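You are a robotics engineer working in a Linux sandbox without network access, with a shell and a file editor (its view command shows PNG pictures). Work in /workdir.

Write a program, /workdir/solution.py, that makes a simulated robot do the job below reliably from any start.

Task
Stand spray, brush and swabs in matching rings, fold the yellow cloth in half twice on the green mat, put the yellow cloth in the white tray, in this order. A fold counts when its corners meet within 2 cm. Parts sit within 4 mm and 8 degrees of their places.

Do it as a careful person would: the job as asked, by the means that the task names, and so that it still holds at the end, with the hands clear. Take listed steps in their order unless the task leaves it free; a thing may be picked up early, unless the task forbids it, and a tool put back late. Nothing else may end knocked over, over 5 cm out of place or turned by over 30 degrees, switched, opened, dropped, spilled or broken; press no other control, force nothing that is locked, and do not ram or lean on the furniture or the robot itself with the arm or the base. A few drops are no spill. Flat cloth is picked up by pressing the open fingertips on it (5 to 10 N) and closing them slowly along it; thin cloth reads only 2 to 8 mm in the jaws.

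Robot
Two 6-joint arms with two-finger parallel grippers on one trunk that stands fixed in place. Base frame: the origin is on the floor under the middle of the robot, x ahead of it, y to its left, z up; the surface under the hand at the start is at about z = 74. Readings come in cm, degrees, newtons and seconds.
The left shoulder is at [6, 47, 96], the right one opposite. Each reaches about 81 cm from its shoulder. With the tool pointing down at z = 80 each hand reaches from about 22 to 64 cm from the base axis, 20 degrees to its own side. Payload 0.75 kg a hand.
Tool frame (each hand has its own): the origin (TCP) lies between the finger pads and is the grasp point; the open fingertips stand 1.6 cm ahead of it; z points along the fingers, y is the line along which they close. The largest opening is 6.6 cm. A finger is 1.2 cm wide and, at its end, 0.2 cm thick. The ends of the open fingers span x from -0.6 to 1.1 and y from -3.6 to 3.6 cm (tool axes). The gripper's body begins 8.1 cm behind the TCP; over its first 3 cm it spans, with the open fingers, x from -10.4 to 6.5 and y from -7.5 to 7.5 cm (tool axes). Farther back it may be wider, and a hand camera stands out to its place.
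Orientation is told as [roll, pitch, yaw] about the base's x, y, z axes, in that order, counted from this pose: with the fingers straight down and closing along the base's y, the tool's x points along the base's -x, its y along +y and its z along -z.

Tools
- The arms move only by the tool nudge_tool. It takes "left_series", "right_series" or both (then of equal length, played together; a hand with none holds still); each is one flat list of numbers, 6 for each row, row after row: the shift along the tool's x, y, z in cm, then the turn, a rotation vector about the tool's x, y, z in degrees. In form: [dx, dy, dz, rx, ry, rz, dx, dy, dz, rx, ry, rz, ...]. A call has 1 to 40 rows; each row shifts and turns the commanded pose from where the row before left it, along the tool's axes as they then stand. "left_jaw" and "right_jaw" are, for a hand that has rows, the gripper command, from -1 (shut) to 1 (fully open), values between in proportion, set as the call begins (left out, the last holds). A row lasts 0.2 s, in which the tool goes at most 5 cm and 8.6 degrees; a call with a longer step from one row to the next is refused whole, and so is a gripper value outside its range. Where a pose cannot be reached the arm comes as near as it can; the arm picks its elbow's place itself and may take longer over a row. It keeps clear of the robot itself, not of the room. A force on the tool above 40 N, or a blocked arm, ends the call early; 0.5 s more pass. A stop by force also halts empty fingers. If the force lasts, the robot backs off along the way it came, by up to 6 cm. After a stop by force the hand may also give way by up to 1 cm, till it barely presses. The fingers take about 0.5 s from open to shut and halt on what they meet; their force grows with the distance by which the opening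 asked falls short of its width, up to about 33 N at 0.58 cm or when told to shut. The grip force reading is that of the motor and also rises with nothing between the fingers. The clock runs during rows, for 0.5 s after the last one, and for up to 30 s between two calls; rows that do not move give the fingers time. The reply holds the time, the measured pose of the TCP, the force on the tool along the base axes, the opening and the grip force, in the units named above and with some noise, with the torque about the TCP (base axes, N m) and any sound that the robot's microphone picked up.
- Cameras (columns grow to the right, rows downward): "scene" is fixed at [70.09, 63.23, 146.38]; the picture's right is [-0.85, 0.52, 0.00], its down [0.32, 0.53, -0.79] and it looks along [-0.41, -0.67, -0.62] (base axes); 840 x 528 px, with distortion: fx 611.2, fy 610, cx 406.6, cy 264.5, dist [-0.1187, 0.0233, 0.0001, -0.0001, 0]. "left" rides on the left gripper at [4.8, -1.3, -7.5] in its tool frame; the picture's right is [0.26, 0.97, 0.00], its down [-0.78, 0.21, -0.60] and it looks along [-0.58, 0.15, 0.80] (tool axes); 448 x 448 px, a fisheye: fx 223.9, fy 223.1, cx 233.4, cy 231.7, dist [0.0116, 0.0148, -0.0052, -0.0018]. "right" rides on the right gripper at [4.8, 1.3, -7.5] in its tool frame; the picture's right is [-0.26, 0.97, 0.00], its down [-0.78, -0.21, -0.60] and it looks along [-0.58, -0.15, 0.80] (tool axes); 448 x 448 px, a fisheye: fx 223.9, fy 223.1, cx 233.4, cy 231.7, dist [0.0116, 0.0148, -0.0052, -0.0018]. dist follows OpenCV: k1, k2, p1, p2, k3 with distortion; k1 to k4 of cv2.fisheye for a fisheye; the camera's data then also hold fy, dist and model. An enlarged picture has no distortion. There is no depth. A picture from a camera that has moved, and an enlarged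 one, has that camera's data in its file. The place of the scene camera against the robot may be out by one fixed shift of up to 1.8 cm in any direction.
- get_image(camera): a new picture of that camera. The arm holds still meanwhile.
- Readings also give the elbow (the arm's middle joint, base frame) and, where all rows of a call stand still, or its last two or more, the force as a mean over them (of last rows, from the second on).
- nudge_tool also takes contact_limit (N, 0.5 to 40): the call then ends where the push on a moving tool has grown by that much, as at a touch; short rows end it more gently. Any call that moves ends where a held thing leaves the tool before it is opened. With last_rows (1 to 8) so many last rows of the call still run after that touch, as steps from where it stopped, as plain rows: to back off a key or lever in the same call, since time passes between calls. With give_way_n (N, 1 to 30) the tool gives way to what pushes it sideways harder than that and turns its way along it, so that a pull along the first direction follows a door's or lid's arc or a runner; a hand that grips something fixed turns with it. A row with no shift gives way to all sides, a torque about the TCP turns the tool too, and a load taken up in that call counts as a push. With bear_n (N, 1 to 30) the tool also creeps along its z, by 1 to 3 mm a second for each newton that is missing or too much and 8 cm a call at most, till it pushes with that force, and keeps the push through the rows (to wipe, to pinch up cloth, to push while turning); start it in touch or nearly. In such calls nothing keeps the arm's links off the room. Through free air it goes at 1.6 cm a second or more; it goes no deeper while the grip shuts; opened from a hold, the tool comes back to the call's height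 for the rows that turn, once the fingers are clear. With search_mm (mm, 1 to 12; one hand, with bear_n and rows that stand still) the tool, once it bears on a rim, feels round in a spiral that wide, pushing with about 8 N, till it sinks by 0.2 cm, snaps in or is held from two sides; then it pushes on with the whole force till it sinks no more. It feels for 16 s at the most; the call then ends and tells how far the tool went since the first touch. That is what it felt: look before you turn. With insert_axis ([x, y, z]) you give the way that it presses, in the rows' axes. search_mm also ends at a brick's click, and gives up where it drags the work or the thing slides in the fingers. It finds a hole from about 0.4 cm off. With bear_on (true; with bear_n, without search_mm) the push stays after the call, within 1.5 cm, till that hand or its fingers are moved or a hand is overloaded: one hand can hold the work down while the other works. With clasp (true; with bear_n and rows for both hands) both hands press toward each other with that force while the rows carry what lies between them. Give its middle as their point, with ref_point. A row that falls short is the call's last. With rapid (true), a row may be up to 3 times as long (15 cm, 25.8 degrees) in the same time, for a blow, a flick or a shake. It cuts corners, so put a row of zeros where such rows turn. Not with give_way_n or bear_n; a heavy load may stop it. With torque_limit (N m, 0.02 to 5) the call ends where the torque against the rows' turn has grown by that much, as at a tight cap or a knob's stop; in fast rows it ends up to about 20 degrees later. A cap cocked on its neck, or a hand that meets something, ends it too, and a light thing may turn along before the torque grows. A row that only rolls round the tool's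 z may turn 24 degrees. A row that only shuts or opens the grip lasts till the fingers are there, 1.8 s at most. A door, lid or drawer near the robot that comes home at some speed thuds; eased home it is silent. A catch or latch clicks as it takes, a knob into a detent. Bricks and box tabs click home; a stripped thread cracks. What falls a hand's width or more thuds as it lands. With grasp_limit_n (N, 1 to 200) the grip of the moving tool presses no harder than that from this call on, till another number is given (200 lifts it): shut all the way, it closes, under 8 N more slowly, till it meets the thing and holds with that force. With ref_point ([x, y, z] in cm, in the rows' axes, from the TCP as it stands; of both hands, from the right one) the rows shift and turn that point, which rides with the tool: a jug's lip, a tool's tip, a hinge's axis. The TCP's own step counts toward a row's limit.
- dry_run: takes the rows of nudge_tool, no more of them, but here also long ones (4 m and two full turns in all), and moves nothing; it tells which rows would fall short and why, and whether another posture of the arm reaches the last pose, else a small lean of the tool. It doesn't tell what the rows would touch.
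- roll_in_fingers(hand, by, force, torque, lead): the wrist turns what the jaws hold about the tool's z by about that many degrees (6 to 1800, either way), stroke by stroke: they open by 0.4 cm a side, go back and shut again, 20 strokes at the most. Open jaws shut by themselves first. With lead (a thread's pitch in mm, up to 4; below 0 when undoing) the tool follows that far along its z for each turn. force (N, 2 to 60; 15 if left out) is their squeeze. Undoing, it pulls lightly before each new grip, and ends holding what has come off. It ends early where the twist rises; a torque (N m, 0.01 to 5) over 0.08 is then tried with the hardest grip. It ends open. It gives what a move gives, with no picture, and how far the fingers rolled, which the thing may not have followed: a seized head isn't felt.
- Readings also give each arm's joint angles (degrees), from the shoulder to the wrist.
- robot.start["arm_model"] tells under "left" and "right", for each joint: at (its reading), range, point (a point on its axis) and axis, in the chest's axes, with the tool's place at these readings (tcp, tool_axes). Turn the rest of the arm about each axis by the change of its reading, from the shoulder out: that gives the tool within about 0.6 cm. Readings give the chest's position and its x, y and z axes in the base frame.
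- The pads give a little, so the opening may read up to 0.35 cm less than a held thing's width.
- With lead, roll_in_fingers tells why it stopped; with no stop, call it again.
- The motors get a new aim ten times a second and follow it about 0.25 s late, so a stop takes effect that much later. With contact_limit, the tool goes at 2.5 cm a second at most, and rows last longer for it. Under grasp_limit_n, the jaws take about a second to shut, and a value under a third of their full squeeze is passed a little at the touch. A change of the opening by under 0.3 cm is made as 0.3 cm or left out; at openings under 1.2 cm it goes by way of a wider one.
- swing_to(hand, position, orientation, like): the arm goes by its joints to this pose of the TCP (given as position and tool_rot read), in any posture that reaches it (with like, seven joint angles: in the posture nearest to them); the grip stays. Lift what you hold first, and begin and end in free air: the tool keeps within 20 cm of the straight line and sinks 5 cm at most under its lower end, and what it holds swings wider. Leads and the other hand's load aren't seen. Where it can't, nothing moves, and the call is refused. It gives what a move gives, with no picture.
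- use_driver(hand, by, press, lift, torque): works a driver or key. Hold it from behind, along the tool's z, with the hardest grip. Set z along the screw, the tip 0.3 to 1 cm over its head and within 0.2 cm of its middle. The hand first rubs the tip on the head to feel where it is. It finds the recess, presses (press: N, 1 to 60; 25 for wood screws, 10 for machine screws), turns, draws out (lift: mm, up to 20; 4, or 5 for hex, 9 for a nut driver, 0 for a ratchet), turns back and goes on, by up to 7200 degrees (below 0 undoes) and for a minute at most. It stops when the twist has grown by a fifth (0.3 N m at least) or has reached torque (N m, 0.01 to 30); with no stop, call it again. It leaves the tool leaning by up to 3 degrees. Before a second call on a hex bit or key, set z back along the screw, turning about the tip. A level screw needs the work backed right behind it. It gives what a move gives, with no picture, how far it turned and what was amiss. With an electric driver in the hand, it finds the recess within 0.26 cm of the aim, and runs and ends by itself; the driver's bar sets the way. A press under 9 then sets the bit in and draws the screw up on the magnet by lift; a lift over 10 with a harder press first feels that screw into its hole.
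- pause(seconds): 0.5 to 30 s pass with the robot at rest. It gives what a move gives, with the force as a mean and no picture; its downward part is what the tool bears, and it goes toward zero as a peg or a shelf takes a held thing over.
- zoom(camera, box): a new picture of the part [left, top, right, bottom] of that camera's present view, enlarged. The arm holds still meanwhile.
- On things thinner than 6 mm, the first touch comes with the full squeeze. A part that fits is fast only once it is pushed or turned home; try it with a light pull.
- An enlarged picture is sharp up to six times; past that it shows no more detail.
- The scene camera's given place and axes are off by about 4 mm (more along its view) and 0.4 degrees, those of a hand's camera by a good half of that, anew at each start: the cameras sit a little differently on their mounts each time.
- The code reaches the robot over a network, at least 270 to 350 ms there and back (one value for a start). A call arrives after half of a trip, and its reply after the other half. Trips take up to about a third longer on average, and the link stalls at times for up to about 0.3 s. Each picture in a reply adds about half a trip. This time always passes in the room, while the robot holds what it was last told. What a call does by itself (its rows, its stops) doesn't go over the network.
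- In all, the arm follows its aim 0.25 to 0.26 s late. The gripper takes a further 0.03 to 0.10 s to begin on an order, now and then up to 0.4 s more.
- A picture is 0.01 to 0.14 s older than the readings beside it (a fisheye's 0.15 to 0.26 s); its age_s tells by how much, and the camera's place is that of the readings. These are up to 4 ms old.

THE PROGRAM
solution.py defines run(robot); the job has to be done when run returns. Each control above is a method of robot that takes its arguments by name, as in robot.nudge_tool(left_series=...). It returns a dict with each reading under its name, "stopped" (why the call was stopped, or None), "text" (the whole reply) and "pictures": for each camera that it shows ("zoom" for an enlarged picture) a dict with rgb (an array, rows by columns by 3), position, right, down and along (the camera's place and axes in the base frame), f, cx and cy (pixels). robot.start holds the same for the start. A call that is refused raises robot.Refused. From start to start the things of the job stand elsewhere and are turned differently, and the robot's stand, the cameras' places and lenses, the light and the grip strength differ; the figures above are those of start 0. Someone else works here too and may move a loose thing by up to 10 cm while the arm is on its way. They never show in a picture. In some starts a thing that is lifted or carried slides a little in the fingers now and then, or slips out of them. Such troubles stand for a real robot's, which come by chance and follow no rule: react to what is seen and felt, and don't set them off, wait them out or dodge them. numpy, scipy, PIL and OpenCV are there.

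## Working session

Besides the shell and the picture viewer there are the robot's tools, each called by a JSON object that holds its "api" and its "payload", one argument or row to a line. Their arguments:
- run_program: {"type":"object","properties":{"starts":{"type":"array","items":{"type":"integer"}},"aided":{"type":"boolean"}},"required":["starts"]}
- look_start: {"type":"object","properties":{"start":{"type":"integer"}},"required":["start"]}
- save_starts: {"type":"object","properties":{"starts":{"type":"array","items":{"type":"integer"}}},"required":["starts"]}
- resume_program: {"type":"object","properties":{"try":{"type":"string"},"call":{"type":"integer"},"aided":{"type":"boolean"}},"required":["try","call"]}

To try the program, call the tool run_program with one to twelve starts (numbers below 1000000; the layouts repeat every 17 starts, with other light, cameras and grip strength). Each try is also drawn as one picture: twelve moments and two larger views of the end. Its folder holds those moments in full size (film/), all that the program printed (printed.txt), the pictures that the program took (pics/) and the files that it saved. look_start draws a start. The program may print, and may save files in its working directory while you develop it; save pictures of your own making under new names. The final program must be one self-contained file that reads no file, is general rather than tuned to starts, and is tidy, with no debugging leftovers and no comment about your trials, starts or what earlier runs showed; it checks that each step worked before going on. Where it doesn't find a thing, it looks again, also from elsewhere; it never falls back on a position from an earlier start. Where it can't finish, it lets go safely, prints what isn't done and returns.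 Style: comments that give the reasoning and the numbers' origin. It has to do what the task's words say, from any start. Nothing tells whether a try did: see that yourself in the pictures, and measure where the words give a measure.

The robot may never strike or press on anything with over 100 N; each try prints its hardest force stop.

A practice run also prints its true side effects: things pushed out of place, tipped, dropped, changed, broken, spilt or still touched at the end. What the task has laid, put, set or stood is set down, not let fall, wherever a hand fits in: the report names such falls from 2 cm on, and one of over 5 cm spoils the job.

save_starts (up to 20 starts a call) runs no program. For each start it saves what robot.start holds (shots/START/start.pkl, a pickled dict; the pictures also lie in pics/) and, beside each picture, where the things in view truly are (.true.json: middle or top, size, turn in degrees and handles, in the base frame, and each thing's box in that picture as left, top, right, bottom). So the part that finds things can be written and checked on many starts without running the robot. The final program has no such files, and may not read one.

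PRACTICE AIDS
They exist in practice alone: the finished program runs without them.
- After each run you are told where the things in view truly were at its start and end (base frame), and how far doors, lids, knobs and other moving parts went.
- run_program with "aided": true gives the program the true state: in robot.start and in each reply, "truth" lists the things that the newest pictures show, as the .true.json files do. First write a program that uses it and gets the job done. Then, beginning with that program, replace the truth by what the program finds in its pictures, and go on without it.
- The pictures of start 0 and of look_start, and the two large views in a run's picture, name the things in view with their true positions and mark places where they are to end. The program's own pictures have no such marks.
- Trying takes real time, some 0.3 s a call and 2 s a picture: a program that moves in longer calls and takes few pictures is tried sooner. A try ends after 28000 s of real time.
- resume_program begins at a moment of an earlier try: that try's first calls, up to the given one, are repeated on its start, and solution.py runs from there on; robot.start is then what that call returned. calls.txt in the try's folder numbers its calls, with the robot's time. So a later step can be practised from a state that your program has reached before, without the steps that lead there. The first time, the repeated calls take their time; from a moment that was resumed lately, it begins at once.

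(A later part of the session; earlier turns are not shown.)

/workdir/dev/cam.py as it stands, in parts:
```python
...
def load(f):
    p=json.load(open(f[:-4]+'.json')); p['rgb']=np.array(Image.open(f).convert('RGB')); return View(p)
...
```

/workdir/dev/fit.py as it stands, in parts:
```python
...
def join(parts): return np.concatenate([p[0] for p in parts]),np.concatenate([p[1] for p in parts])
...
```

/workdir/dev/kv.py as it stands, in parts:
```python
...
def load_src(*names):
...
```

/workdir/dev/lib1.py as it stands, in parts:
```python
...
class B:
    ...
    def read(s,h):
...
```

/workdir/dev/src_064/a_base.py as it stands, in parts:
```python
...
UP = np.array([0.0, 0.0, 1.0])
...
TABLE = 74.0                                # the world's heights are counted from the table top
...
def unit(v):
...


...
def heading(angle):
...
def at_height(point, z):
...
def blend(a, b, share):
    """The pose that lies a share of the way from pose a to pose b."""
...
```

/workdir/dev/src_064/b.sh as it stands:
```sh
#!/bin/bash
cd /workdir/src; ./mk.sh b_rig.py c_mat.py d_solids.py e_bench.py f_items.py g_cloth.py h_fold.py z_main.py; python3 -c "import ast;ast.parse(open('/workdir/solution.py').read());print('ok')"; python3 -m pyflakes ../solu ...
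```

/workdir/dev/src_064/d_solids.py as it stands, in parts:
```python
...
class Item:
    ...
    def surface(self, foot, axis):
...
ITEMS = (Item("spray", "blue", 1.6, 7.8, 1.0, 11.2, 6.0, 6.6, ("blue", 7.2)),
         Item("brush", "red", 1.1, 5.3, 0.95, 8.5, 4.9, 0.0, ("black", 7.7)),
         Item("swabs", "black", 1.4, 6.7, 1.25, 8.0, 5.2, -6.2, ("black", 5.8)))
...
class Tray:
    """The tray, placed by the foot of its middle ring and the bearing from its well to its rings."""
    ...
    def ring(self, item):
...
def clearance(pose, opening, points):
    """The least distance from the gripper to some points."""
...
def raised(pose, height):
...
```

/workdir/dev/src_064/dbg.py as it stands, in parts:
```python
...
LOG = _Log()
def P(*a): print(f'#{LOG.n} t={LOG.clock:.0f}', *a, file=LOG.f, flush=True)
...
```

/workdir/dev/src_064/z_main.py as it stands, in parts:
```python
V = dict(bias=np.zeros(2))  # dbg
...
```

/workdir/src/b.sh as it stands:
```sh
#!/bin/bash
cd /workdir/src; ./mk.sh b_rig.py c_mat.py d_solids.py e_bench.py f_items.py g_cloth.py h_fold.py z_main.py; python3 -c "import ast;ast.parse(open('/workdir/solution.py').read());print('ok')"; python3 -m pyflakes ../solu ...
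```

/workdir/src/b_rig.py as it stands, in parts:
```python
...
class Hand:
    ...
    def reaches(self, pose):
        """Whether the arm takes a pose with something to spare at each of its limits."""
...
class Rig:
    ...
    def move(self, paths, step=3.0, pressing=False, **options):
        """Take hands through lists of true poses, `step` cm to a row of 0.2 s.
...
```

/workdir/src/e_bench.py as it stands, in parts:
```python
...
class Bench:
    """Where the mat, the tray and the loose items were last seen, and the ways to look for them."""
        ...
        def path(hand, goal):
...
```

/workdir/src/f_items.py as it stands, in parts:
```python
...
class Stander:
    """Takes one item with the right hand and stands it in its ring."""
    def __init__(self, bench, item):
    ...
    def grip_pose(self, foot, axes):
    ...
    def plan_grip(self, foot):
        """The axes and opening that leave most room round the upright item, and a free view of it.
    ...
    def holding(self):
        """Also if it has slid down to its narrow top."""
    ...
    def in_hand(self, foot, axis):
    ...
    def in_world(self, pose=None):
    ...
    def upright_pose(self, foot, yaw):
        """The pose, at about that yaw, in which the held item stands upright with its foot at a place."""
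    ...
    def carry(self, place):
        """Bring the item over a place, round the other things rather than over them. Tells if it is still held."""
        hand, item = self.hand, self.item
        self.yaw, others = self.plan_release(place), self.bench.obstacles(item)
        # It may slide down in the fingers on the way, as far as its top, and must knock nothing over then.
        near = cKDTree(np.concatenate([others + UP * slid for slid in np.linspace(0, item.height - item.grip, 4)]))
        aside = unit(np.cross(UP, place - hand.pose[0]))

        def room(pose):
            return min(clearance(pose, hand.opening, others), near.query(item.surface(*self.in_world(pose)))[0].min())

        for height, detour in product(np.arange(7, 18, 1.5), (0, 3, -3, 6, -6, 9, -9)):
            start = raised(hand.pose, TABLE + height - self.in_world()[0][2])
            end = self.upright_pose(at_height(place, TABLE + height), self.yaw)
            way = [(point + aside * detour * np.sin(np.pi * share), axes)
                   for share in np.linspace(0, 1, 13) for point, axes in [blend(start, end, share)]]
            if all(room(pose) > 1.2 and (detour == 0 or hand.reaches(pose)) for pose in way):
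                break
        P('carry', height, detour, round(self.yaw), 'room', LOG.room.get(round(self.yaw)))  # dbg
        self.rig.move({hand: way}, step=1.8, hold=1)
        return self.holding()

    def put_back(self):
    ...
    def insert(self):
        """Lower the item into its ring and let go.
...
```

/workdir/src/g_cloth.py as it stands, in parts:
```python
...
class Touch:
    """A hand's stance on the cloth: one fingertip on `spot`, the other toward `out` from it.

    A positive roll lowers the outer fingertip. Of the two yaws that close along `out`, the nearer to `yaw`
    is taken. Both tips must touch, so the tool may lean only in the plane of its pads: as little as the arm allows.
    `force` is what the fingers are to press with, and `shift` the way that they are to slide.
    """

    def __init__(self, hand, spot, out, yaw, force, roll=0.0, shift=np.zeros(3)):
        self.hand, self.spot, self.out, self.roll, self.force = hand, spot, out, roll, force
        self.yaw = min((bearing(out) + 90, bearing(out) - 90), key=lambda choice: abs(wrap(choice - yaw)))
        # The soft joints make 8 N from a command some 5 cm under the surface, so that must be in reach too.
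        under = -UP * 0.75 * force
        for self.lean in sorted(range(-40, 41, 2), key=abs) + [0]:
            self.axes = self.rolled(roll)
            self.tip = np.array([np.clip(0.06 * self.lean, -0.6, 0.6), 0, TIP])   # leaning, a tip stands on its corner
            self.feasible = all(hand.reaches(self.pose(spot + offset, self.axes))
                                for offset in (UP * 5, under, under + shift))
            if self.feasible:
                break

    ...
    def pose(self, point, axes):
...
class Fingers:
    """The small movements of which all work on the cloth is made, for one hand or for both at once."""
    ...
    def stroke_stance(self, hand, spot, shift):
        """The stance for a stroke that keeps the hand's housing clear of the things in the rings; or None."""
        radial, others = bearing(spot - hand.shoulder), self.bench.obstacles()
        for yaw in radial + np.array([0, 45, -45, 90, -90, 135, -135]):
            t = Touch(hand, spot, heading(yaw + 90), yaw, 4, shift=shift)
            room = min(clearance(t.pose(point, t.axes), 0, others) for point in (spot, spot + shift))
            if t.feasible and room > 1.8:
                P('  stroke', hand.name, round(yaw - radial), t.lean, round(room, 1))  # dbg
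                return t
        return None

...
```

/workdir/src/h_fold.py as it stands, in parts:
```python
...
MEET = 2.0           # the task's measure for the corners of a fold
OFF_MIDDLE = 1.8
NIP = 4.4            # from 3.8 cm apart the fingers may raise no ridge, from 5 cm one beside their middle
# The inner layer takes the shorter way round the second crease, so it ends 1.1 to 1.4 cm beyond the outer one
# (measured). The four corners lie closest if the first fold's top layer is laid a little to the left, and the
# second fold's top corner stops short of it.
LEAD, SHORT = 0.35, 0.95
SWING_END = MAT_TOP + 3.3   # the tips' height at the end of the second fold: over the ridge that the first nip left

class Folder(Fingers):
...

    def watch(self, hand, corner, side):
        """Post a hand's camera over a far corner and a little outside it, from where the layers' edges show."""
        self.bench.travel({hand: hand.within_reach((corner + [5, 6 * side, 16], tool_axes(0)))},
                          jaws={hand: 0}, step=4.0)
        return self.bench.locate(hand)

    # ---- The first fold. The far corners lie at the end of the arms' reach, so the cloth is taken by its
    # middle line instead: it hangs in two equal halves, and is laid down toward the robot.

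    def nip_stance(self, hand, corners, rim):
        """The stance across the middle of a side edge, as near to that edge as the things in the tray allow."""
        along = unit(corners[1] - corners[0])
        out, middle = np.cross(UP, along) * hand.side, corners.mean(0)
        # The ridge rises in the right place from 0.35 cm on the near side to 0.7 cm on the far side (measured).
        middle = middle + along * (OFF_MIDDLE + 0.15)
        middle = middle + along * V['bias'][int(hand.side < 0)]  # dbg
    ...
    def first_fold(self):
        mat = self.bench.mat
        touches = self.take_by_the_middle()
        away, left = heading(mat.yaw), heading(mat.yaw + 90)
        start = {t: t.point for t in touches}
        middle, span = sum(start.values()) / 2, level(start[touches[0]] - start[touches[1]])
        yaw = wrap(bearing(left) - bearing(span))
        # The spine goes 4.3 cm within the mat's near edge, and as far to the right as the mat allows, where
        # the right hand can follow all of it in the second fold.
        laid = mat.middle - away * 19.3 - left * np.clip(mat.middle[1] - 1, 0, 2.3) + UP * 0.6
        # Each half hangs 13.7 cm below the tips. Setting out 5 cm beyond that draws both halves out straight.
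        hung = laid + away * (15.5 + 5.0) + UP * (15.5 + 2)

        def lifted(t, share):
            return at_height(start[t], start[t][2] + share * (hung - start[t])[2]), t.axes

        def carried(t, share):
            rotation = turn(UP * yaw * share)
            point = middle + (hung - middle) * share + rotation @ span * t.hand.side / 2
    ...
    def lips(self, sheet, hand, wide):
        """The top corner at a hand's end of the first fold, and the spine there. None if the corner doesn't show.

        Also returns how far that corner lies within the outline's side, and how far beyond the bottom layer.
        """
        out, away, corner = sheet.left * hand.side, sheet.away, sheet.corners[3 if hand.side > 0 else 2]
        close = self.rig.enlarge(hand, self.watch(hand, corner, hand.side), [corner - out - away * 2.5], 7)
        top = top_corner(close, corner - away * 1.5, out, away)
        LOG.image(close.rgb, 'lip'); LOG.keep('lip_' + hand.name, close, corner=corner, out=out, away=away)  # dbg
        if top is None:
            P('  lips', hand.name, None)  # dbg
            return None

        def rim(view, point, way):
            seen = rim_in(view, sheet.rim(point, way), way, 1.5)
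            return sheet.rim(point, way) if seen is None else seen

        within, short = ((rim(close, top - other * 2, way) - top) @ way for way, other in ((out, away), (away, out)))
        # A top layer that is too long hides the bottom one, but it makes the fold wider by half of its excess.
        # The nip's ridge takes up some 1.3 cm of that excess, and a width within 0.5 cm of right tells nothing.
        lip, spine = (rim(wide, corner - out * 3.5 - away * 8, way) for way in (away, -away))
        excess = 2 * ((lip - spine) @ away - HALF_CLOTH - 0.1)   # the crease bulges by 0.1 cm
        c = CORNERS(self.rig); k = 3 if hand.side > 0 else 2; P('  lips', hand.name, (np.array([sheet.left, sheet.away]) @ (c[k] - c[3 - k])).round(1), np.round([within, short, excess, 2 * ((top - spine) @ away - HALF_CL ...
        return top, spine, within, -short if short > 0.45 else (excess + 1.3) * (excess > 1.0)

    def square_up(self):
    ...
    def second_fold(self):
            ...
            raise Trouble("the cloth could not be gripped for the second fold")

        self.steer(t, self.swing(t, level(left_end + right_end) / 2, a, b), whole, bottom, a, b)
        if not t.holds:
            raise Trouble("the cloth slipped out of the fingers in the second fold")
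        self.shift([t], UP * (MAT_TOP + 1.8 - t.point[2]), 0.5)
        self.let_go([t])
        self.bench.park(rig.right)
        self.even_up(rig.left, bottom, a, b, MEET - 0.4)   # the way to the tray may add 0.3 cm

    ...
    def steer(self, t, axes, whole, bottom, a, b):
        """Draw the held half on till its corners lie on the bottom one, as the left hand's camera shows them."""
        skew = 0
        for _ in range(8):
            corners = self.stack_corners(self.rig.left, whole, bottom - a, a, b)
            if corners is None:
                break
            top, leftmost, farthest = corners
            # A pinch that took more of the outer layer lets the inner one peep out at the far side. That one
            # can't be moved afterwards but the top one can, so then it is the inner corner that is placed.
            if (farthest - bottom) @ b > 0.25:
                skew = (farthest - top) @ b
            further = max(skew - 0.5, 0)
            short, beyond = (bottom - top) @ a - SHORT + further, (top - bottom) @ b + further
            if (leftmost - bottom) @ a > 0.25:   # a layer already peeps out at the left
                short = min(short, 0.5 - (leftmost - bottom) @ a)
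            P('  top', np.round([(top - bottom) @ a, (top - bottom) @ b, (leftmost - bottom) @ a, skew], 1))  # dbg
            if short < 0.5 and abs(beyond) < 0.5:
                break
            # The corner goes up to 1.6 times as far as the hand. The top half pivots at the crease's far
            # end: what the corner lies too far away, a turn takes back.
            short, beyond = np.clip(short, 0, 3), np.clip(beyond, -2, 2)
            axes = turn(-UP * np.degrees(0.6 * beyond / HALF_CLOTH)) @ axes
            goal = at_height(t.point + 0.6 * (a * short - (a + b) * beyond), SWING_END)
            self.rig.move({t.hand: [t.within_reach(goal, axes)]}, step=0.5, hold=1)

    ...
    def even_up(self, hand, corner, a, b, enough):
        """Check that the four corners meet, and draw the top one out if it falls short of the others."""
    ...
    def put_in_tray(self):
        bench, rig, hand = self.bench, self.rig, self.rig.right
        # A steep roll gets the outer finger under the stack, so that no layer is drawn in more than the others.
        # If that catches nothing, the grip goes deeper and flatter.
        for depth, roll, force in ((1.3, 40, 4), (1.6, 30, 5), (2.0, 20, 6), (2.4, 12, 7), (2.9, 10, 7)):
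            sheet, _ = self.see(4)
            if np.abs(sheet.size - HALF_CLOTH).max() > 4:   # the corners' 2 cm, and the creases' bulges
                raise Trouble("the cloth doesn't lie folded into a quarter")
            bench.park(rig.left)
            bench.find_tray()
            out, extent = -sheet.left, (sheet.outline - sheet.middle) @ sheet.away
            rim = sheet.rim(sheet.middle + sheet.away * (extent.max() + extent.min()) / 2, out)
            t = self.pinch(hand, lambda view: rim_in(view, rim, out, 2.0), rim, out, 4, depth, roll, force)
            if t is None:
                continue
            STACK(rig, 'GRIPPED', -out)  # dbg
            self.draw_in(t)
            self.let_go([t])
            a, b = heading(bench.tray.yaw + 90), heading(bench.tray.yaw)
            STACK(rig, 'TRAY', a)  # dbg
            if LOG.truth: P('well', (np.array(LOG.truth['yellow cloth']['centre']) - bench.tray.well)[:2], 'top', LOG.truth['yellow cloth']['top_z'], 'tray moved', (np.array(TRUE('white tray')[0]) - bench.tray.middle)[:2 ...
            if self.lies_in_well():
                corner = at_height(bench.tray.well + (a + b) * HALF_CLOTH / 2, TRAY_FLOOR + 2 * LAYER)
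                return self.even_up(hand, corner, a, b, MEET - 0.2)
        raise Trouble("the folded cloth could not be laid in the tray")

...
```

```bash
cd /workdir; cat > dev/s6.py <<'E'
import glob,re,sys,numpy as np
np.set_printoptions(precision=2,suppress=True,linewidth=200)
rows=[]
for r in sys.argv[1:]:
  for d in sorted(glob.glob(f'runs/{r}_start*'),key=lambda d:int(d.split('start')[1])):
    T=open(d+'/out.txt').read(); arr=lambda s:np.array(s.split(),float)
    if 'GRIPPED' not in T or 'TRAY a' not in T: continue
    pre=T.split('GRIPPED')[0]
    L=[arr(x) for x in re.findall(r'lips \w+ \[([^\]]*)\]',pre)]
    def st(tag,T,k=-1):
        a,b,m=re.findall(tag+r' a \[([^\]]*)\] b \[([^\]]*)\].*max (\S+)',T)[k]; return np.c_[arr(a),arr(b)].ravel(),float(m)
    M,G,Y=st('TOP',pre),st('GRIPPED',T),st('TRAY',T)
    dd=re.findall(r'PINCHED (\S+) (\S+) d (\S+)',T)[-1]
    ev=re.findall(r'EVEN \[([^\]]*)\]',T.split('TRAY a')[1])
    f=lambda v:' '.join('%4.1f'%x for x in v)
    print(d[-6:],f(L[-2]),f(L[-1]),'| M',f(M[0]),M[1],'| dG',f(G[0]-M[0]),*dd[1:],'| dT',f(Y[0]-G[0]),Y[1],'E',*[arr(e)[2] for e in ev])
    rows.append(np.r_[L[-2],L[-1],M[0],G[0]-M[0],Y[0]-G[0]])
R=np.array(rows)
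for n,v in (('mean',R.mean(0)),('std ',R.std(0))): print(n,' ',f(v[:4]),'| M',f(v[4:10]),'    | dG',f(v[10:16]),'         | dT',f(v[16:]))
E
python3 dev/s6.py 070 072 073
```

```text
100027 -0.4  0.1  0.2  0.1 | M -0.0 -0.8  1.1 -0.7 -0.2 -0.3 1.4 | dG  0.0  0.0 -0.6  0.2 -0.4  0.2 0.67 1.5 | dT -0.3 -0.4 -0.1  0.0 -0.2  0.0 1.3 E
100028 -0.2 -0.3  0.1  0.2 | M -0.1 -0.8  0.4  0.2 -0.6 -0.0 1.1 | dG -0.1  0.0 -0.3  0.0 -0.3 -0.1 0.35 1.4 | dT  0.0 -0.1  0.0  0.0  0.3  0.3 1.2 E 0.7
100029 -0.3 -0.1  0.1  0.2 | M  0.1 -0.7  0.2 -0.0 -0.6 -0.1 1.0 | dG -0.1  0.0  0.0  0.0  0.0  0.0 0.25 1.3 | dT  0.0 -0.1  0.0  0.1  0.2  0.2 1.0 E 0.6
100030 -0.2 -0.3  0.1  0.3 | M -0.1 -0.5  0.2  0.5 -0.8  0.4 1.2 | dG  0.0  0.0 -0.2  0.0 -0.4  0.1 0.36 1.7 | dT -0.1 -0.1 -0.2 -0.3  0.1 -0.1 1.4 E 1.2
100031 -0.4 -0.3 -0.2 -0.1 | M -0.2 -0.6  0.4 -0.2 -0.8  0.1 1.2 | dG  0.0  0.0 -0.4  0.1 -0.4  0.0 0.8 1.6 | dT  0.1 -0.1  0.0 -0.1  0.1  0.0 1.3 E 1.1
100032 -0.2 -0.4  0.1  0.2 | M -0.1 -0.7  0.0 -0.1 -1.0 -0.0 1.2 | dG  0.0  0.0 -0.0  0.0 -0.1  0.0 0.2 1.3 | dT  0.0  0.1  0.2  0.2  0.4  0.3 1.1 E 0.9
100033 -0.2 -0.2  0.1  0.3 | M  0.4 -0.9 -0.2  0.3 -1.0  0.1 1.7 | dG -0.1  0.0 -0.1  0.0  0.0  0.0 0.2 1.4 | dT  0.0 -0.1  0.3  0.1  0.5  0.2 1.5 E 0.6
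100034 -0.1 -0.5  0.1  0.1 | M -0.0 -0.8  0.1 -0.3 -0.9 -0.1 1.2 | dG  0.0  0.1  0.0  0.1  0.0  0.1 0.29 1.4 | dT  0.0  0.0 -0.1  0.1  0.2  0.1 1.1 E 0.7
100035 -0.4 -0.2 -0.2 -0.0 | M -0.1 -0.8  0.3  0.1 -1.0  0.3 1.4 | dG  0.0  0.0 -0.3  0.1 -0.3  0.1 0.81 1.5 | dT  0.1  0.0  0.1  0.5  0.2  0.5 2.0 E 1.2
100036 -0.1 -0.3  0.1  0.1 | M  0.0 -0.6  0.3  0.1 -0.8  0.4 1.3 | dG -0.0  0.0 -0.3  0.0 -0.3  0.0 0.86 1.5 | dT  0.0  0.0  0.1  0.0  0.1  0.3 1.7 E 1.2
100037 -0.1 -0.1  0.0  0.1 | M -0.0 -0.7  0.2  0.7 -0.5  0.6 1.4 | dG  0.0  0.0 -0.3  0.0 -0.3  0.0 0.24 1.3 | dT  0.0  0.0  0.1  0.2  0.3  0.3 1.7 E 0.5
100038 -0.2 -0.0  0.1  0.0 | M  0.0 -0.6  1.3 -0.1  0.3  0.0 1.4 | dG  0.0  0.0  0.0  0.1  0.0  0.0 0.31 1.6 | dT -0.3 -0.1 -0.2  0.0 -0.4  0.2 1.6 E 1.2
100027  1.1  0.3  1.0  0.3 | M  1.0  0.2  0.8  1.2  0.4  0.8 1.5 | dG  0.0  0.1 -0.5  0.2 -0.7  0.2 0.34 1.5 | dT -0.3  0.0 -0.4  0.3 -0.2  0.3 1.7 E 1.6
100033 -0.3 -0.2 -0.1  0.1 | M -0.2 -0.6  0.4 -0.1 -0.7 -0.1 1.1 | dG  0.0  0.0  0.1  0.0  0.1  0.0 0.27 1.4 | dT  0.1  0.0  0.3  0.1  0.5  0.3 1.1 E 0.9
100039  0.1 -0.4  0.4  0.2 | M  0.3 -1.0 -0.1  0.4 -0.7  0.3 1.7 | dG  0.0  0.0 -0.3 -0.2 -0.3 -0.2 0.39 1.5 | dT  0.0 -0.1 -0.2 -0.2  0.2 -0.1 1.6 E 0.6
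100040  0.2 -0.6  0.4  0.1 | M  0.5 -1.1  0.6  0.8  0.6 -1.1 1.9 | dG -0.1  0.0  0.1 -0.1 -0.1  0.1 0.31 1.3 | dT -0.3  0.0 -0.3  0.2  0.0  0.4 2.0 E 1.3
100041 -0.2 -0.3 -0.1  0.1 | M  0.2 -1.0  1.4 -0.9 -0.1 -0.5 1.7 | dG  0.1  0.0  0.1  0.0  0.1  0.0 0.35 1.4 | dT -0.4  0.0 -0.1  0.1  0.0  0.3 1.6 E 1.7
100042 -0.4  0.2  0.1  0.1 | M -0.3 -0.1  0.5  0.2 -0.7  0.2 1.2 | dG  0.0  0.1  0.0  0.1 -0.1  0.1 0.19 1.1 | dT  0.2  0.0  0.5  0.2  0.5  0.2 1.3 E 1.4
100043 -0.4 -0.1 -0.2  0.1 | M  0.1 -1.0  0.3  0.1 -1.0  0.3 1.7 | dG  0.0  0.0 -0.3 -0.1 -0.2  0.0 0.4 1.4 | dT -0.1  0.0 -0.2  0.0  0.2  0.0 1.7 E 1.1
100044 -0.2 -0.2  0.0  0.3 | M -0.1 -0.5  0.3 -0.0 -0.7  0.1 1.0 | dG  0.0  0.0 -0.4  0.0 -0.4  0.0 0.32 1.7 | dT  0.0 -0.1 -0.1 -0.3  0.1 -0.2 1.1 E 1.1
100045 -0.3 -0.2 -0.1 -0.0 | M -0.2 -0.6  0.4  0.1 -0.8  0.2 1.2 | dG  0.0  0.0  0.0  0.0  0.0  0.0 0.32 1.5 | dT  0.1  0.1  0.3  0.2  0.5  0.3 1.1 E 1.0
100046 -0.4  0.0  0.2 -0.0 | M -0.2 -0.4  0.1  0.3 -0.6  0.4 0.9 | dG  0.1 -0.1 -0.4 -0.2 -0.6 -0.5 0.34 1.5 | dT  0.1  0.0 -0.2  0.0 -0.1  0.3 1.5 E 1.4
100047 -0.4 -0.1 -0.0  0.1 | M -0.2 -0.4  0.2  0.1 -0.8  0.1 1.0 | dG -0.1 -0.1 -0.5 -0.1 -0.5 -0.1 0.63 1.4 | dT  0.0 -0.2  0.1 -0.1  0.2  0.1 1.2 E 1.2
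100048  0.0 -0.4  0.1  0.1 | M  0.0 -0.7 -0.0  0.6 -0.8  0.4 1.4 | dG -0.1  0.0 -0.6  0.0 -0.7  0.0 0.36 1.4 | dT  0.1 -0.1  0.1 -0.2  0.3  0.0 1.7 E 1.3
100049 -0.2 -0.3  0.2  0.2 | M -0.1 -0.5 -0.2  0.2 -1.1  0.2 1.3 | dG  0.0  0.0 -0.5 -0.1 -1.1  0.5 0.36 1.4 | dT  0.1  0.0  0.1  0.1  0.4  0.0 2.2 E 1.9 1.9
100050 -0.1 -0.5  0.1 -0.0 | M -0.0 -0.7  0.1 -0.2 -0.7  0.0 1.2 | dG  0.0  0.0 -0.2  0.0 -0.3  0.0 0.82 1.5 | dT  0.1 -0.1  0.1  0.0 -0.6  0.2 2.1 E 1.7
mean   -0.2 -0.2  0.1  0.1 | M  0.0 -0.6  0.4  0.1 -0.6  0.1     | dG -0.0  0.0 -0.2  0.0 -0.3  0.0          | dT -0.0 -0.1  0.0  0.0  0.1  0.2
std     0.3  0.2  0.2  0.1 | M  0.3  0.3  0.4  0.4  0.4  0.4     | dG  0.1  0.0  0.2  0.1  0.3  0.2          | dT  0.2  0.1  0.2  0.2  0.3  0.2
```

```bash
cd /workdir; for s in 100040 100041 100049; do echo == $s; grep -E "TOP|  top|EVEN|PINCHED|SHEAR|GRIPPED|TRAY|dragged|stroke" runs/073_start$s/out.txt | cut -c1-120 | sed -n '/PINCHED/,$p'; done
```

```text
== 100040
#176 t=295 PINCHED -22 0.25 d 2.2
#177 t=295 SHEAR (1.8, 2, 32, 4) [ 0.  -0.1] [-0.1  0.1] [0.4 0.1]
#181 t=308 TOP a [ 0.3 -2.5 -2.2] b [-0.7  3.3  1.5] z [1.1 1.5] max 4.9 c0 [43.7 22.9 74.3]
#181 t=308   top [-2.4  1.7  0.   1.7]
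#184 t=311 TOP a [ 0.4 -0.1 -0.1] b [-0.8  1.8 -0. ] z [0.5 1.2] max 2.6 c0 [43.7 22.9 74.3]
#184 t=311   top [-0.2  0.1 -0.1  1.8]
#187 t=314 TOP a [0.5 0.6 0.6] b [-1.1  0.7 -1.3] z [0.5 1.1] max 2.0 c0 [43.7 22.9 74.3]
#187 t=314   top [ 0.5 -1.2  0.6  1.9]
#198 t=330 TOP a [0.5 0.6 0.6] b [-1.1  0.8 -1.1] z [0.1 0.5] max 1.9 c0 [43.7 22.9 74.3]
#198 t=330 EVEN [-0.   1.7  1.6]
#216 t=363 PINCHED 0 0.31 d 1.3
#217 t=363 GRIPPED a [0.4 0.7 0.5] b [-1.1  0.7 -1. ] z [0.1 0.5] max 1.8 c0 [43.7 22.9 74.3]
#225 t=385 TRAY a [0.1 0.4 0.5] b [-1.1  0.9 -0.6] z [0.1 0.5] max 2.0 c0 [ 46.8 -17.6  74.5]
#232 t=391 TOP a [0.1 0.4 0.5] b [-1.1  0.9 -0.6] z [0.1 0.5] max 2.0 c0 [ 46.8 -17.6  74.5]
#232 t=391 EVEN [0.1 1.5 1.3]
== 100041
#157 t=276 PINCHED -24 0.23 d 2.2
#158 t=276 SHEAR (1.8, 2, 32, 4) [-0.1  0. ] [-0.1  0.1] [-0.1  0.1]
#162 t=288 TOP a [-0.3 -2.  -3.6] b [-0.4  2.6  2.7] z [0.8 0.2] max 4.5 c0 [44.3 22.9 74.3]
#162 t=288   top [-3.7  2.8  0.  -0.2]
#165 t=292 TOP a [-0.2 -0.3 -2.1] b [-0.6  1.1  1.5] z [0.1 0.1] max 2.8 c0 [44.3 22.9 74.3]
#165 t=292   top [-2.1  1.6 -0.3 -0.4]
#168 t=294 TOP a [-0.1  0.3 -1.4] b [-0.8 -0.   0.4] z [0.5 0.4] max 1.8 c0 [44.3 22.9 74.3]
#168 t=294   top [-1.5  0.5  0.2 -0.4]
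#171 t=297 TOP a [-0.1  0.7 -1. ] b [-0.8 -0.6 -0.1] z [0.4 0.4] max 1.8 c0 [44.3 22.9 74.3]
#171 t=297   top [-1.1  0.   0.6 -0.4]
#182 t=315 TOP a [-0.1  0.9 -0.8] b [-0.8 -0.6 -0.1] z [0.3 0.4] max 1.8 c0 [44.3 22.9 74.3]
#182 t=315 EVEN [ 1.8 -0.6  1.7]
#182 t=315   stroke left 0 0 28.0
#187 t=326   dragged [ 0.1 -0.5]
#188 t=328   dragged [-0.1 -0.2]
#193 t=332 TOP a [ 0.2  1.4 -0.1] b [-1.  -0.9 -0.5] z [0.2 0.4] max 1.7 c0 [44.3 22.9 74.3]
#193 t=332 EVEN [ 1.5 -0.4  1.8]
#212 t=365 PINCHED 0 0.35 d 1.4
#213 t=365 GRIPPED a [ 0.3  1.5 -0. ] b [-1.  -0.9 -0.5] z [0.2 0.4] max 1.8 c0 [44.3 22.8 74.3]
#221 t=387 TRAY a [-0.1  1.4  0. ] b [-1.  -0.8 -0.2] z [0.3 0.4] max 1.6 c0 [ 46.2 -17.2  74.5]
#228 t=394 TOP a [-0.1  1.4  0. ] b [-1.  -0.8 -0.2] z [0.3 0.4] max 1.6 c0 [ 46.2 -17.2  74.5]
#228 t=394 EVEN [ 1.5 -0.6  1.7]
== 100049
#158 t=280 PINCHED -24 0.24 d 2.1
#159 t=280 SHEAR (1.8, 2, 32, 4) [-0.  -0.2] [0. 0.] [0.2 0.2]
#163 t=292 TOP a [-0.2 -2.5 -3.3] b [-0.3  2.5  2.4] z [0.7 0.6] max 4.1 c0 [45.5 18.1 74.3]
#163 t=292   top [-3.4  2.4  0.1  0.1]
#166 t=295 TOP a [-0.2 -0.8 -1.7] b [-0.3  1.1  1. ] z [0.6 0.6] max 2.1 c0 [45.5 18.1 74.3]
#166 t=295   top [-1.8  1.1  0.1  0. ]
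#169 t=298 TOP a [-0.1 -0.3 -1.1] b [-0.4  0.2  0.2] z [0.5 0.6] max 1.3 c0 [45.5 18.1 74.3]
#169 t=298   top [-1.2  0.2  0.   0. ]
#180 t=316 TOP a [-0.1 -0.2 -1.1] b [-0.5  0.2  0.2] z [0.4 0.5] max 1.3 c0 [45.5 18.1 74.3]
#180 t=316 EVEN [ 1.2 -0.3  1.1]
#199 t=348 PINCHED 0 0.36 d 1.4
#200 t=348 GRIPPED a [-0.1 -0.7 -2.2] b [-0.5  0.1  0.7] z [0.3 0.4] max 2.3 c0 [45.5 18.  74.3]
#208 t=370 TRAY a [-0.  -0.6 -1.8] b [-0.5  0.2  0.7] z [0.3 0.4] max 2.2 c0 [ 46.8 -21.6  74.5]
#215 t=377 TOP a [-0.  -0.6 -1.8] b [-0.5  0.2  0.7] z [0.3 0.4] max 2.2 c0 [ 46.8 -21.6  74.5]
#215 t=377 EVEN [ 1.9 -0.7  1.9]
#219 t=381 TOP a [-0.  -0.6 -1.8] b [-0.5  0.2  0.7] z [0.3 0.4] max 2.2 c0 [ 46.8 -21.6  74.5]
#219 t=381 EVEN [ 1.9 -0.7  1.9]
```

```bash
cd /workdir/src; cp -r ../src ../dev/src_073; python3 - <<'E'
import re
def sub(f, a, b):
    s = open(f).read(); assert s.count(a) == 1, (f, a, s.count(a)); open(f, 'w').write(s.replace(a, b))
sub('h_fold.py', '''OFF_MIDDLE = 1.8
''', '''# The first nip is made this far beyond the middle line. The top layer then ends short, where its corners
# show against the bottom layer and it can be drawn exactly to its place; a long one would hide it.
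OFF_MIDDLE = 1.8
''')
sub('h_fold.py', '''# The inner layer takes the shorter way round the second crease, so it ends 1.1 to 1.4 cm beyond the outer one
# (measured). The four corners lie closest if the first fold's top layer is laid a little to the left, and the
# second fold's top corner stops short of it.
LEAD, SHORT = 0.35, 0.95
''', '''# The inner layer takes the shorter way round the second crease, which would carry its corner 1.1 cm beyond the
# outer one (measured). Laying the first fold's top layer to the left, by LEAD, leaves INNER of that.
LEAD, INNER = 0.65, 0.8
DRIFT = 0.45   # the half that is swung round draws the corner under it toward the robot by this much (measured)
''')
sub('h_fold.py', '''        return top, spine, within, -short if short > 0.45 else (excess + 1.3) * (excess > 1.0)
''', '''        return top, spine, within, -short - DRIFT * (hand.side > 0) if short > 0.45 else (excess + 1.3) * (excess > 1.0)
''')
sub('h_fold.py', '''            top, leftmost, farthest = corners
            # A pinch that took more of the outer layer lets the inner one peep out at the far side. That one
            # can't be moved afterwards but the top one can, so then it is the inner corner that is placed.
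            if (farthest - bottom) @ b > 0.25:
                skew = (farthest - top) @ b
            further = max(skew - 0.5, 0)
            short, beyond = (bottom - top) @ a - SHORT + further, (top - bottom) @ b + further
            if (leftmost - bottom) @ a > 0.25:   # a layer already peeps out at the left
                short = min(short, 0.5 - (leftmost - bottom) @ a)
            P('  top', np.round([(top - bottom) @ a, (top - bottom) @ b, (leftmost - bottom) @ a, skew], 1))  # dbg
''', '''            top, leftmost, farthest = (corner - bottom for corner in corners)
            # A pinch that took more of the outer layer lets the inner one peep out at the far side. That one
            # can't be moved afterwards but the top one can, so then it is the inner corner that is placed.
            if farthest @ b > 0.25:
                skew = (farthest - top) @ b
            further = max(skew - 0.5, 0)
            # The two upper corners are to lie on either side of the two lower ones, of which one has drifted.
            inner = leftmost @ a if leftmost @ a > 0.35 else top @ a + max(INNER - further, 0)
            short, beyond = -(top @ a + inner) / 2, top @ b + further + DRIFT
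            P('  top', np.round([top @ a, top @ b, leftmost @ a, skew], 1))  # dbg
''')
sub('h_fold.py', "MEET - 0.4)   # the way to the tray may add 0.3 cm", "MEET - 0.5)   # the way to the tray may add 0.3 cm")
sub('h_fold.py', "corner, a, b, MEET - 0.2)", "corner, a, b, MEET - 0.35)")
sub('h_fold.py', '''middle line instead: it hangs in two equal halves, and is laid down toward the robot.''', '''middle line instead: it hangs in two halves, and is laid down toward the robot.''')
sub('h_fold.py', '''        # The spine goes 4.3 cm within the mat's near edge, and as far to the right as the mat allows, where
        # the right hand can follow all of it in the second fold.
''', '''        # The tips come down 1.5 cm within the mat's near edge, where a finger still clears the tray's corner,
        # and as far to the right as the mat allows: there the right hand can follow all of the second fold.
''')
sub('h_fold.py', "# Each half hangs 13.7 cm below the tips.", "# The longer half hangs 15.5 cm below the tips.")
sub('g_cloth.py', '''    def __init__(self, hand, spot, out, yaw, force, roll=0.0, shift=np.zeros(3)):''', '''    def __init__(self, hand, spot, out, yaw, force, roll=0.0, shift=np.zeros(3), lean=0):''')
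sub('g_cloth.py', '''        for self.lean in sorted(range(-40, 41, 2), key=abs) + [0]:''', '''        for self.lean in sorted(range(-40, 41, 2), key=lambda choice: abs(choice - lean)) + [lean]:''')
sub('g_cloth.py', '''Both tips must touch, so the tool may lean only in the plane of its pads: as little as the arm allows.
    `force` is what''', '''Both tips must touch, so the tool may lean only in the plane of its pads: as near to `lean` as the
    arm allows. `force` is what''')
sub('g_cloth.py', '''        for yaw in radial + np.array([0, 45, -45, 90, -90, 135, -135]):
            t = Touch(hand, spot, heading(yaw + 90), yaw, 4, shift=shift)''', '''        for lean, yaw in product((0, 20, 32), radial + np.array([0, 30, -30, 60, -60, 90, -90])):
            t = Touch(hand, spot, heading(yaw + 90), yaw, 4, shift=shift, lean=lean)''')
sub('f_items.py', '''        # It may slide down in the fingers on the way, as far as its top, and must knock nothing over then.
        near = cKDTree(np.concatenate([others + UP * slid for slid in np.linspace(0, item.height - item.grip, 4)]))
        aside = unit(np.cross(UP, place - hand.pose[0]))

        def room(pose):
            return min(clearance(pose, hand.opening, others), near.query(item.surface(*self.in_world(pose)))[0].min())

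        for height, detour in product(np.arange(7, 18, 1.5), (0, 3, -3, 6, -6, 9, -9)):
            start = raised(hand.pose, TABLE + height - self.in_world()[0][2])
            end = self.upright_pose(at_height(place, TABLE + height), self.yaw)
            way = [(point + aside * detour * np.sin(np.pi * share), axes)
                   for share in np.linspace(0, 1, 13) for point, axes in [blend(start, end, share)]]
            if all(room(pose) > 1.2 and (detour == 0 or hand.reaches(pose)) for pose in way):
                break
        P('carry', height, detour, round(self.yaw), 'room', LOG.room.get(round(self.yaw)))  # dbg
        self.rig.move({hand: way}, step=1.8, hold=1)
        return self.holding()
''', '''        aside, now = unit(np.cross(UP, place - hand.pose[0])), self.in_world()[0][2] - TABLE

        def way(height, detour):
            """Far from the shoulder the arm may not lift it higher than 7 cm; then it climbs on the way."""
            start = raised(hand.pose, height - now)
            start = start if hand.reaches(start) else raised(hand.pose, 7 - now)
            end = self.upright_pose(at_height(place, TABLE + height), self.yaw)
            return [(point + aside * detour * np.sin(np.pi * share), axes)
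                    for share in np.linspace(0, 1, 13) for point, axes in [blend(start, end, share)]]

        def free_ways():
            # It may slide down in the fingers as far as its top, and should knock nothing over even then.
            for slide in (item.height - item.grip, 1.5, 0):
                near = cKDTree(np.concatenate([others + UP * slid for slid in np.linspace(0, slide, 4)]))
                for height, detour in product(np.arange(7, 18, 1.5), (0, 3, -3, 6, -6, 9, -9)):
                    poses = way(height, detour)
                    if all(near.query(item.surface(*self.in_world(pose)))[0].min() > 1.2
                           and clearance(pose, hand.opening, others) > 1.2 and hand.reaches(pose) for pose in poses[1:]):
                        P('carry', slide, height, detour, round(self.yaw), 'room', LOG.room.get(round(self.yaw)))  # dbg
                        yield poses

        self.rig.move({hand: next(free_ways(), None) or way(13, 0)}, step=1.8, hold=1)
        return self.holding()
''')
E
cat z_cloth.py z_items.py; cat c.sh; ./b.sh
```

```text
V = dict(bias=np.zeros(2))
def run(robot):
    robot = LOG.wrap(robot)
    bench = Bench(robot); f = Folder(bench); rig = bench.rig
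    try:
        bench.survey()
        bench.find_tray()
        f.first_fold(); f.second_fold(); f.put_in_tray()
    except Trouble as trouble:
        P('Trouble', trouble)
    except Exception:
        import traceback; P('Error', traceback.format_exc()[-900:].replace('\n', ' '))
    LOG.save()
def run(robot):
    robot = LOG.wrap(robot); LOG.drawing = False
    try:
        bench = Bench(robot)
        bench.survey()
        bench.rig.move({bench.left: [bench.parked(bench.left)]}, step=4.5)
        for item in ITEMS:
            Stander(bench, item).run()
    except Exception as e:
        import traceback; P('TROUBLE', traceback.format_exc()[-900:])
    finally:
        LOG.save()
#!/bin/bash
cd /workdir/src; ./mk.sh b_rig.py c_mat.py d_solids.py e_bench.py f_items.py g_cloth.py h_fold.py z_cloth.py
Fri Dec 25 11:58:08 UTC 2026
ok
python3.13: No module named pyflakes
```

```bash
cd /workdir; ls shots | head -3; cat > dev/t_off.py <<'E'
import sys,time; sys.path.insert(0,'dev'); from kv import *
G=load_src('b_rig.py','c_mat.py','d_solids.py','e_bench.py','f_items.py','g_cloth.py','h_fold.py'); globals().update(G)
class R: start=pickle.load(open(sorted(glob.glob('shots/*/start.pkl'))[0],'rb'))
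b=Bench(R); h=b.right
for y in (-25,-30,-35):
    b.filled=list(ITEMS); b.tray=Tray(np.array([51.9,y-0.2,74.4]),0,b.filled)
    for x in (44,45.5):
        print(y,x,Fingers(b).stroke_stance(h,np.array([x,y+3.6,75.]),np.array([-0.4,1.0,0])) is not None)
b.filled=[]; b.tray=Tray(np.array([51.9,-35.2,74.4]),0,b.filled)
b.places={ITEMS[0]:(np.array([72.9,-24.1,74]),UP),ITEMS[1]:(np.array([60.4,-28.3,74]),UP),ITEMS[2]:(np.array([61.7,-41.7,74]),UP)}
s=Stander(b,ITEMS[0]); b.rig.move=lambda paths,**k: print([p[0].round(1) for p in paths[h]][::3])
for k in range(3):
    foot=b.places[ITEMS[0]][0]; axes,op=s.plan_grip(foot); h.pose=h.read=s.grip_pose(foot,axes); h.opening=3.1; s.held=s.in_hand(foot,UP); t=time.time(); s.carry(b.tray.ring(ITEMS[0])); print(time.time()-t)
E
python3 dev/t_off.py
```

```text
0
1
10
#0 t=0   stroke right 30 20 2.1
-25 44 True
#0 t=0   stroke right -60 20 1.8
-25 45.5 True
#0 t=0   stroke right 30 18 2.3
-30 44 True
#0 t=0   stroke right -60 20 2.1
-30 45.5 True
#0 t=0   stroke right -60 20 3.3
-35 44 True
#0 t=0   stroke right -60 20 2.0
-35 45.5 True
#0 t=0 plan spray [ 1.8 18.9 37.   1.1  3.9]
#0 t=0 carry 5.199999999999999 10.0 -3 -3 room 3.1
[array([ 72.6, -24.2,  90.5]), array([ 66.9, -23.2,  90.5]), array([ 61.4, -23.5,  90.5]), array([ 56.4, -25.4,  90.5]), array([ 51.5, -28.6,  90.5])]
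0.1703195571899414
#0 t=0 plan spray [ 1.4 -2.1 40.   1.1  6. ]
#0 t=0 carry 5.199999999999999 10.0 -3 -3 room 3.1
[array([ 72.5, -24.1,  90.5]), array([ 66.8, -23.1,  90.5]), array([ 61.4, -23.4,  90.5]), array([ 56.3, -25.4,  90.5]), array([ 51.5, -28.6,  90.5])]
0.1749725341796875
#0 t=0 plan spray [ 1.5 39.9 40.   1.1  4. ]
#0 t=0 carry 5.199999999999999 10.0 -3 -3 room 3.1
[array([ 72.6, -24.3,  90.5]), array([ 66.9, -23.3,  90.5]), array([ 61.5, -23.5,  90.5]), array([ 56.4, -25.4,  90.5]), array([ 51.5, -28.6,  90.5])]
0.15642189979553223
```

```bash
cd /workdir/src; python3 - <<'E'
s=open('h_fold.py').read()
a='''                return self.even_up(hand, corner, a, b, MEET - 0.35)'''
s=s.replace(a,'''                if 'even' in V: return self.even_up(hand, corner, a, b, V['even'])  # dbg
'''+a); open('h_fold.py','w').write(s)
s=open('z_main.py').read(); s=s.replace("V = dict(bias=np.zeros(2))","V = dict(bias=np.zeros(2), even=1.0)"); open('z_main.py','w').write(s)
E
./b.sh
```

```text
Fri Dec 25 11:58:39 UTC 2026
ok
python3.13: No module named pyflakes
```

{"api": "run_program", "payload": {
  "starts": [100050,100049,100040],
  "aided": true
}}

```text
start 100050: the program ran to its end; ended at 434 s after 231 calls; force stops 0; side effects: none; picture: runs/074_start100050/film.png
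truly, at the start (base frame, cm): screen spray middle [72.9, -24.1, 79.6], turned 88.0 degrees; dust brush middle [60.4, -28.3, 78.2], turned -36.0 degrees; swab tube middle [61.7, -41.7, 78.0], turned 133.0 degrees; yellow cloth middle [48.7, -3.0, 74.3], its own corners [[29.2, 10.5, 74.3], [35.2, -21.3, 74.3], [67.0, -16.0, 74.3], [61.1, 15.8, 74.3]], 100% lying open; green mat top [47.3, -2.0, 74.2], turned 90.0 degrees; white tray top [39.1, -35.0, 74.4], turned 90.0 degrees; white tray middle [41.8, -35.0, 75.7], turned -90.0 degrees; battery cell middle [38.8, -53.0, 75.5], turned 90.0 degrees; battery cell middle [42.8, -53.0, 75.5], turned 90.0 degrees; battery cell middle [34.8, -53.0, 75.5], turned -90.0 degrees; battery cell middle [46.8, -53.0, 75.5], turned -90.0 degrees; cell rest middle [44.8, -53.0, 74.5], turned -90.0 degrees; battery cell middle [50.8, -53.0, 75.5], turned -90.0 degrees; battery cell middle [54.8, -53.0, 75.5], turned 90.0 degrees
truly, at the end (base frame, cm): screen spray middle [51.9, -28.6, 80.0], turned 66.0 degrees; dust brush middle [51.9, -35.3, 78.6], turned -73.0 degrees; swab tube middle [51.8, -41.5, 78.4], turned 170.0 degrees; yellow cloth middle [38.1, -34.5, 75.0], its own corners [[46.1, -27.2, 74.5], [45.4, -26.9, 75.4], [45.8, -27.0, 75.2], [45.4, -26.4, 74.7]], 26% lying open; green mat top [47.3, -2.0, 74.2], turned 90.0 degrees; white tray top [39.1, -35.0, 74.4], turned 90.0 degrees; white tray middle [41.8, -35.0, 75.7], turned -90.0 degrees; battery cell middle [34.8, -53.0, 75.5], turned -90.0 degrees; battery cell middle [38.8, -53.0, 75.5], turned 90.0 degrees; battery cell middle [42.8, -53.0, 75.5], turned 90.0 degrees; cell rest middle [44.8, -53.0, 74.5], turned -90.0 degrees; battery cell middle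 [46.8, -53.0, 75.5], turned -90.0 degrees; port board middle [48.8, 48.8, 75.6], turned -90.0 degrees; battery cell middle [50.8, -53.0, 75.5], turned -90.0 degrees; loudspeaker middle [54.7, 48.8, 75.7], turned -90.0 degrees; battery cell middle [54.8, -53.0, 75.5], turned 90.0 degrees
The job is done.

start 100049: the program ran to its end; ended at 355 s after 207 calls; force stops 0; side effects: none; picture: runs/074_start100049/film.png
truly, at the start (base frame, cm): screen spray middle [63.7, -40.5, 79.6], turned -136.0 degrees; dust brush middle [59.7, -25.6, 78.2], turned -145.0 degrees; swab tube middle [68.8, -22.5, 78.0], turned -136.0 degrees; yellow cloth middle [47.5, 6.2, 74.3], its own corners [[29.7, 21.9, 74.3], [32.0, -10.4, 74.3], [64.2, -8.8, 74.3], [62.0, 23.4, 74.3]], 100% lying open; green mat top [47.3, 3.0, 74.2], turned 90.0 degrees; white tray top [39.1, -30.0, 74.4], turned 90.0 degrees; white tray middle [41.8, -30.0, 75.7], turned -90.0 degrees; battery cell middle [38.8, -48.0, 75.5], turned 90.0 degrees; battery cell middle [34.8, -48.0, 75.5], turned -90.0 degrees; battery cell middle [42.8, -48.0, 75.5], turned 90.0 degrees; battery cell middle [46.8, -48.0, 75.5], turned -90.0 degrees; cell rest middle [44.8, -48.0, 74.5], turned -90.0 degrees; battery cell middle [50.8, -48.0, 75.5], turned -90.0 degrees; battery cell middle [54.8, -48.0, 75.5], turned 90.0 degrees; lower battery shell middle [44.8, -69.0, 74.6], turned -90.0 degrees
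truly, at the end (base frame, cm): screen spray middle [51.9, -23.5, 80.0], turned -115.0 degrees; dust brush middle [52.0, -30.3, 78.6], turned 176.0 degrees; swab tube middle [51.9, -36.3, 78.4], turned -118.0 degrees; yellow cloth middle [37.1, 11.1, 74.7], its own corners [[43.9, 19.0, 74.3], [44.8, 18.3, 74.8], [46.4, 18.1, 74.4], [44.4, 19.3, 74.4]], 28% lying open; green mat top [47.3, 3.0, 74.2], turned 90.0 degrees; white tray top [39.1, -30.0, 74.4], turned 90.0 degrees; white tray middle [41.8, -30.0, 75.7], turned -90.0 degrees; battery cell middle [34.8, -48.0, 75.5], turned -90.0 degrees; battery cell middle [38.8, -48.0, 75.5], turned 90.0 degrees; battery cell middle [42.8, -48.0, 75.5], turned 90.0 degrees; cell rest middle [44.8, -48.0, 74.5], turned -90.0 degrees; battery cell middle [46.8, -48.0, 75.5], turned -90.0 degrees; port board middle [48.8, 53.8, 75.6], turned -90.0 degrees; battery cell middle [50.8, -48.0, 75.5], turned -90.0 degrees; battery cell middle [54.8, -48.0, 75.5], turned 90.0 degrees; loudspeaker middle [54.7, 53.8, 75.7], turned -90.0 degrees
Stopped: the four corners of the cloth were not seen to meet. Not done: fold it in half again; put it in the tray.

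start 100040: the program ran to its end; ended at 404 s after 236 calls; force stops 0; side effects: none; picture: runs/074_start100040/film.png
truly, at the start (base frame, cm): screen spray middle [67.5, -30.7, 79.6], turned 66.0 degrees; dust brush middle [62.2, -31.6, 78.2], turned 88.0 degrees; swab tube middle [62.9, -17.7, 78.0], turned 175.0 degrees; yellow cloth middle [49.0, 7.6, 74.3], its own corners [[30.0, 21.7, 74.3], [34.9, -10.2, 74.3], [66.9, -6.0, 74.3], [62.0, 26.0, 74.3]], 100% lying open; green mat top [47.3, 8.0, 74.2], turned 90.0 degrees; white tray top [39.1, -25.0, 74.4], turned 90.0 degrees; white tray middle [41.8, -25.0, 75.7], turned -90.0 degrees; battery cell middle [38.8, -43.0, 75.5], turned 90.0 degrees; battery cell middle [42.8, -43.0, 75.5], turned 90.0 degrees; battery cell middle [34.8, -43.0, 75.5], turned -90.0 degrees; battery cell middle [46.8, -43.0, 75.5], turned -90.0 degrees; cell rest middle [44.8, -43.0, 74.5], turned -90.0 degrees; battery cell middle [50.8, -43.0, 75.5], turned -90.0 degrees; battery cell middle [54.8, -43.0, 75.5], turned 90.0 degrees; lower battery shell middle [44.8, -64.0, 74.6], turned -90.0 degrees; upper battery shell middle [56.3, -64.0, 74.7], turned -90.0 degrees
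truly, at the end (base frame, cm): screen spray middle [52.0, -18.7, 80.0], turned 95.0 degrees; dust brush middle [52.0, -25.2, 78.6], turned 118.0 degrees; swab tube middle [51.9, -31.4, 78.4], turned 176.0 degrees; yellow cloth middle [38.8, -24.7, 75.0], its own corners [[46.6, -17.6, 74.5], [47.1, -17.9, 74.9], [47.1, -17.3, 74.7], [45.9, -17.3, 74.6]], 26% lying open; green mat top [47.3, 8.0, 74.2], turned 90.0 degrees; white tray top [39.1, -25.0, 74.4], turned 90.0 degrees; white tray middle [41.8, -25.0, 75.7], turned -90.0 degrees; battery cell middle [34.8, -43.0, 75.5], turned -90.0 degrees; battery cell middle [38.8, -43.0, 75.5], turned 90.0 degrees; battery cell middle [42.8, -43.0, 75.5], turned 90.0 degrees; cell rest middle [44.8, -43.0, 74.5], turned -90.0 degrees; battery cell middle [46.8, -43.0, 75.5], turned -90.0 degrees; port board middle [48.8, 58.8, 75.6], turned -90.0 degrees; battery cell middle [50.8, -43.0, 75.5], turned -90.0 degrees; loudspeaker middle [54.7, 58.8, 75.7], turned -90.0 degrees; battery cell middle [54.8, -43.0, 75.5], turned 90.0 degrees
The job is done.
```

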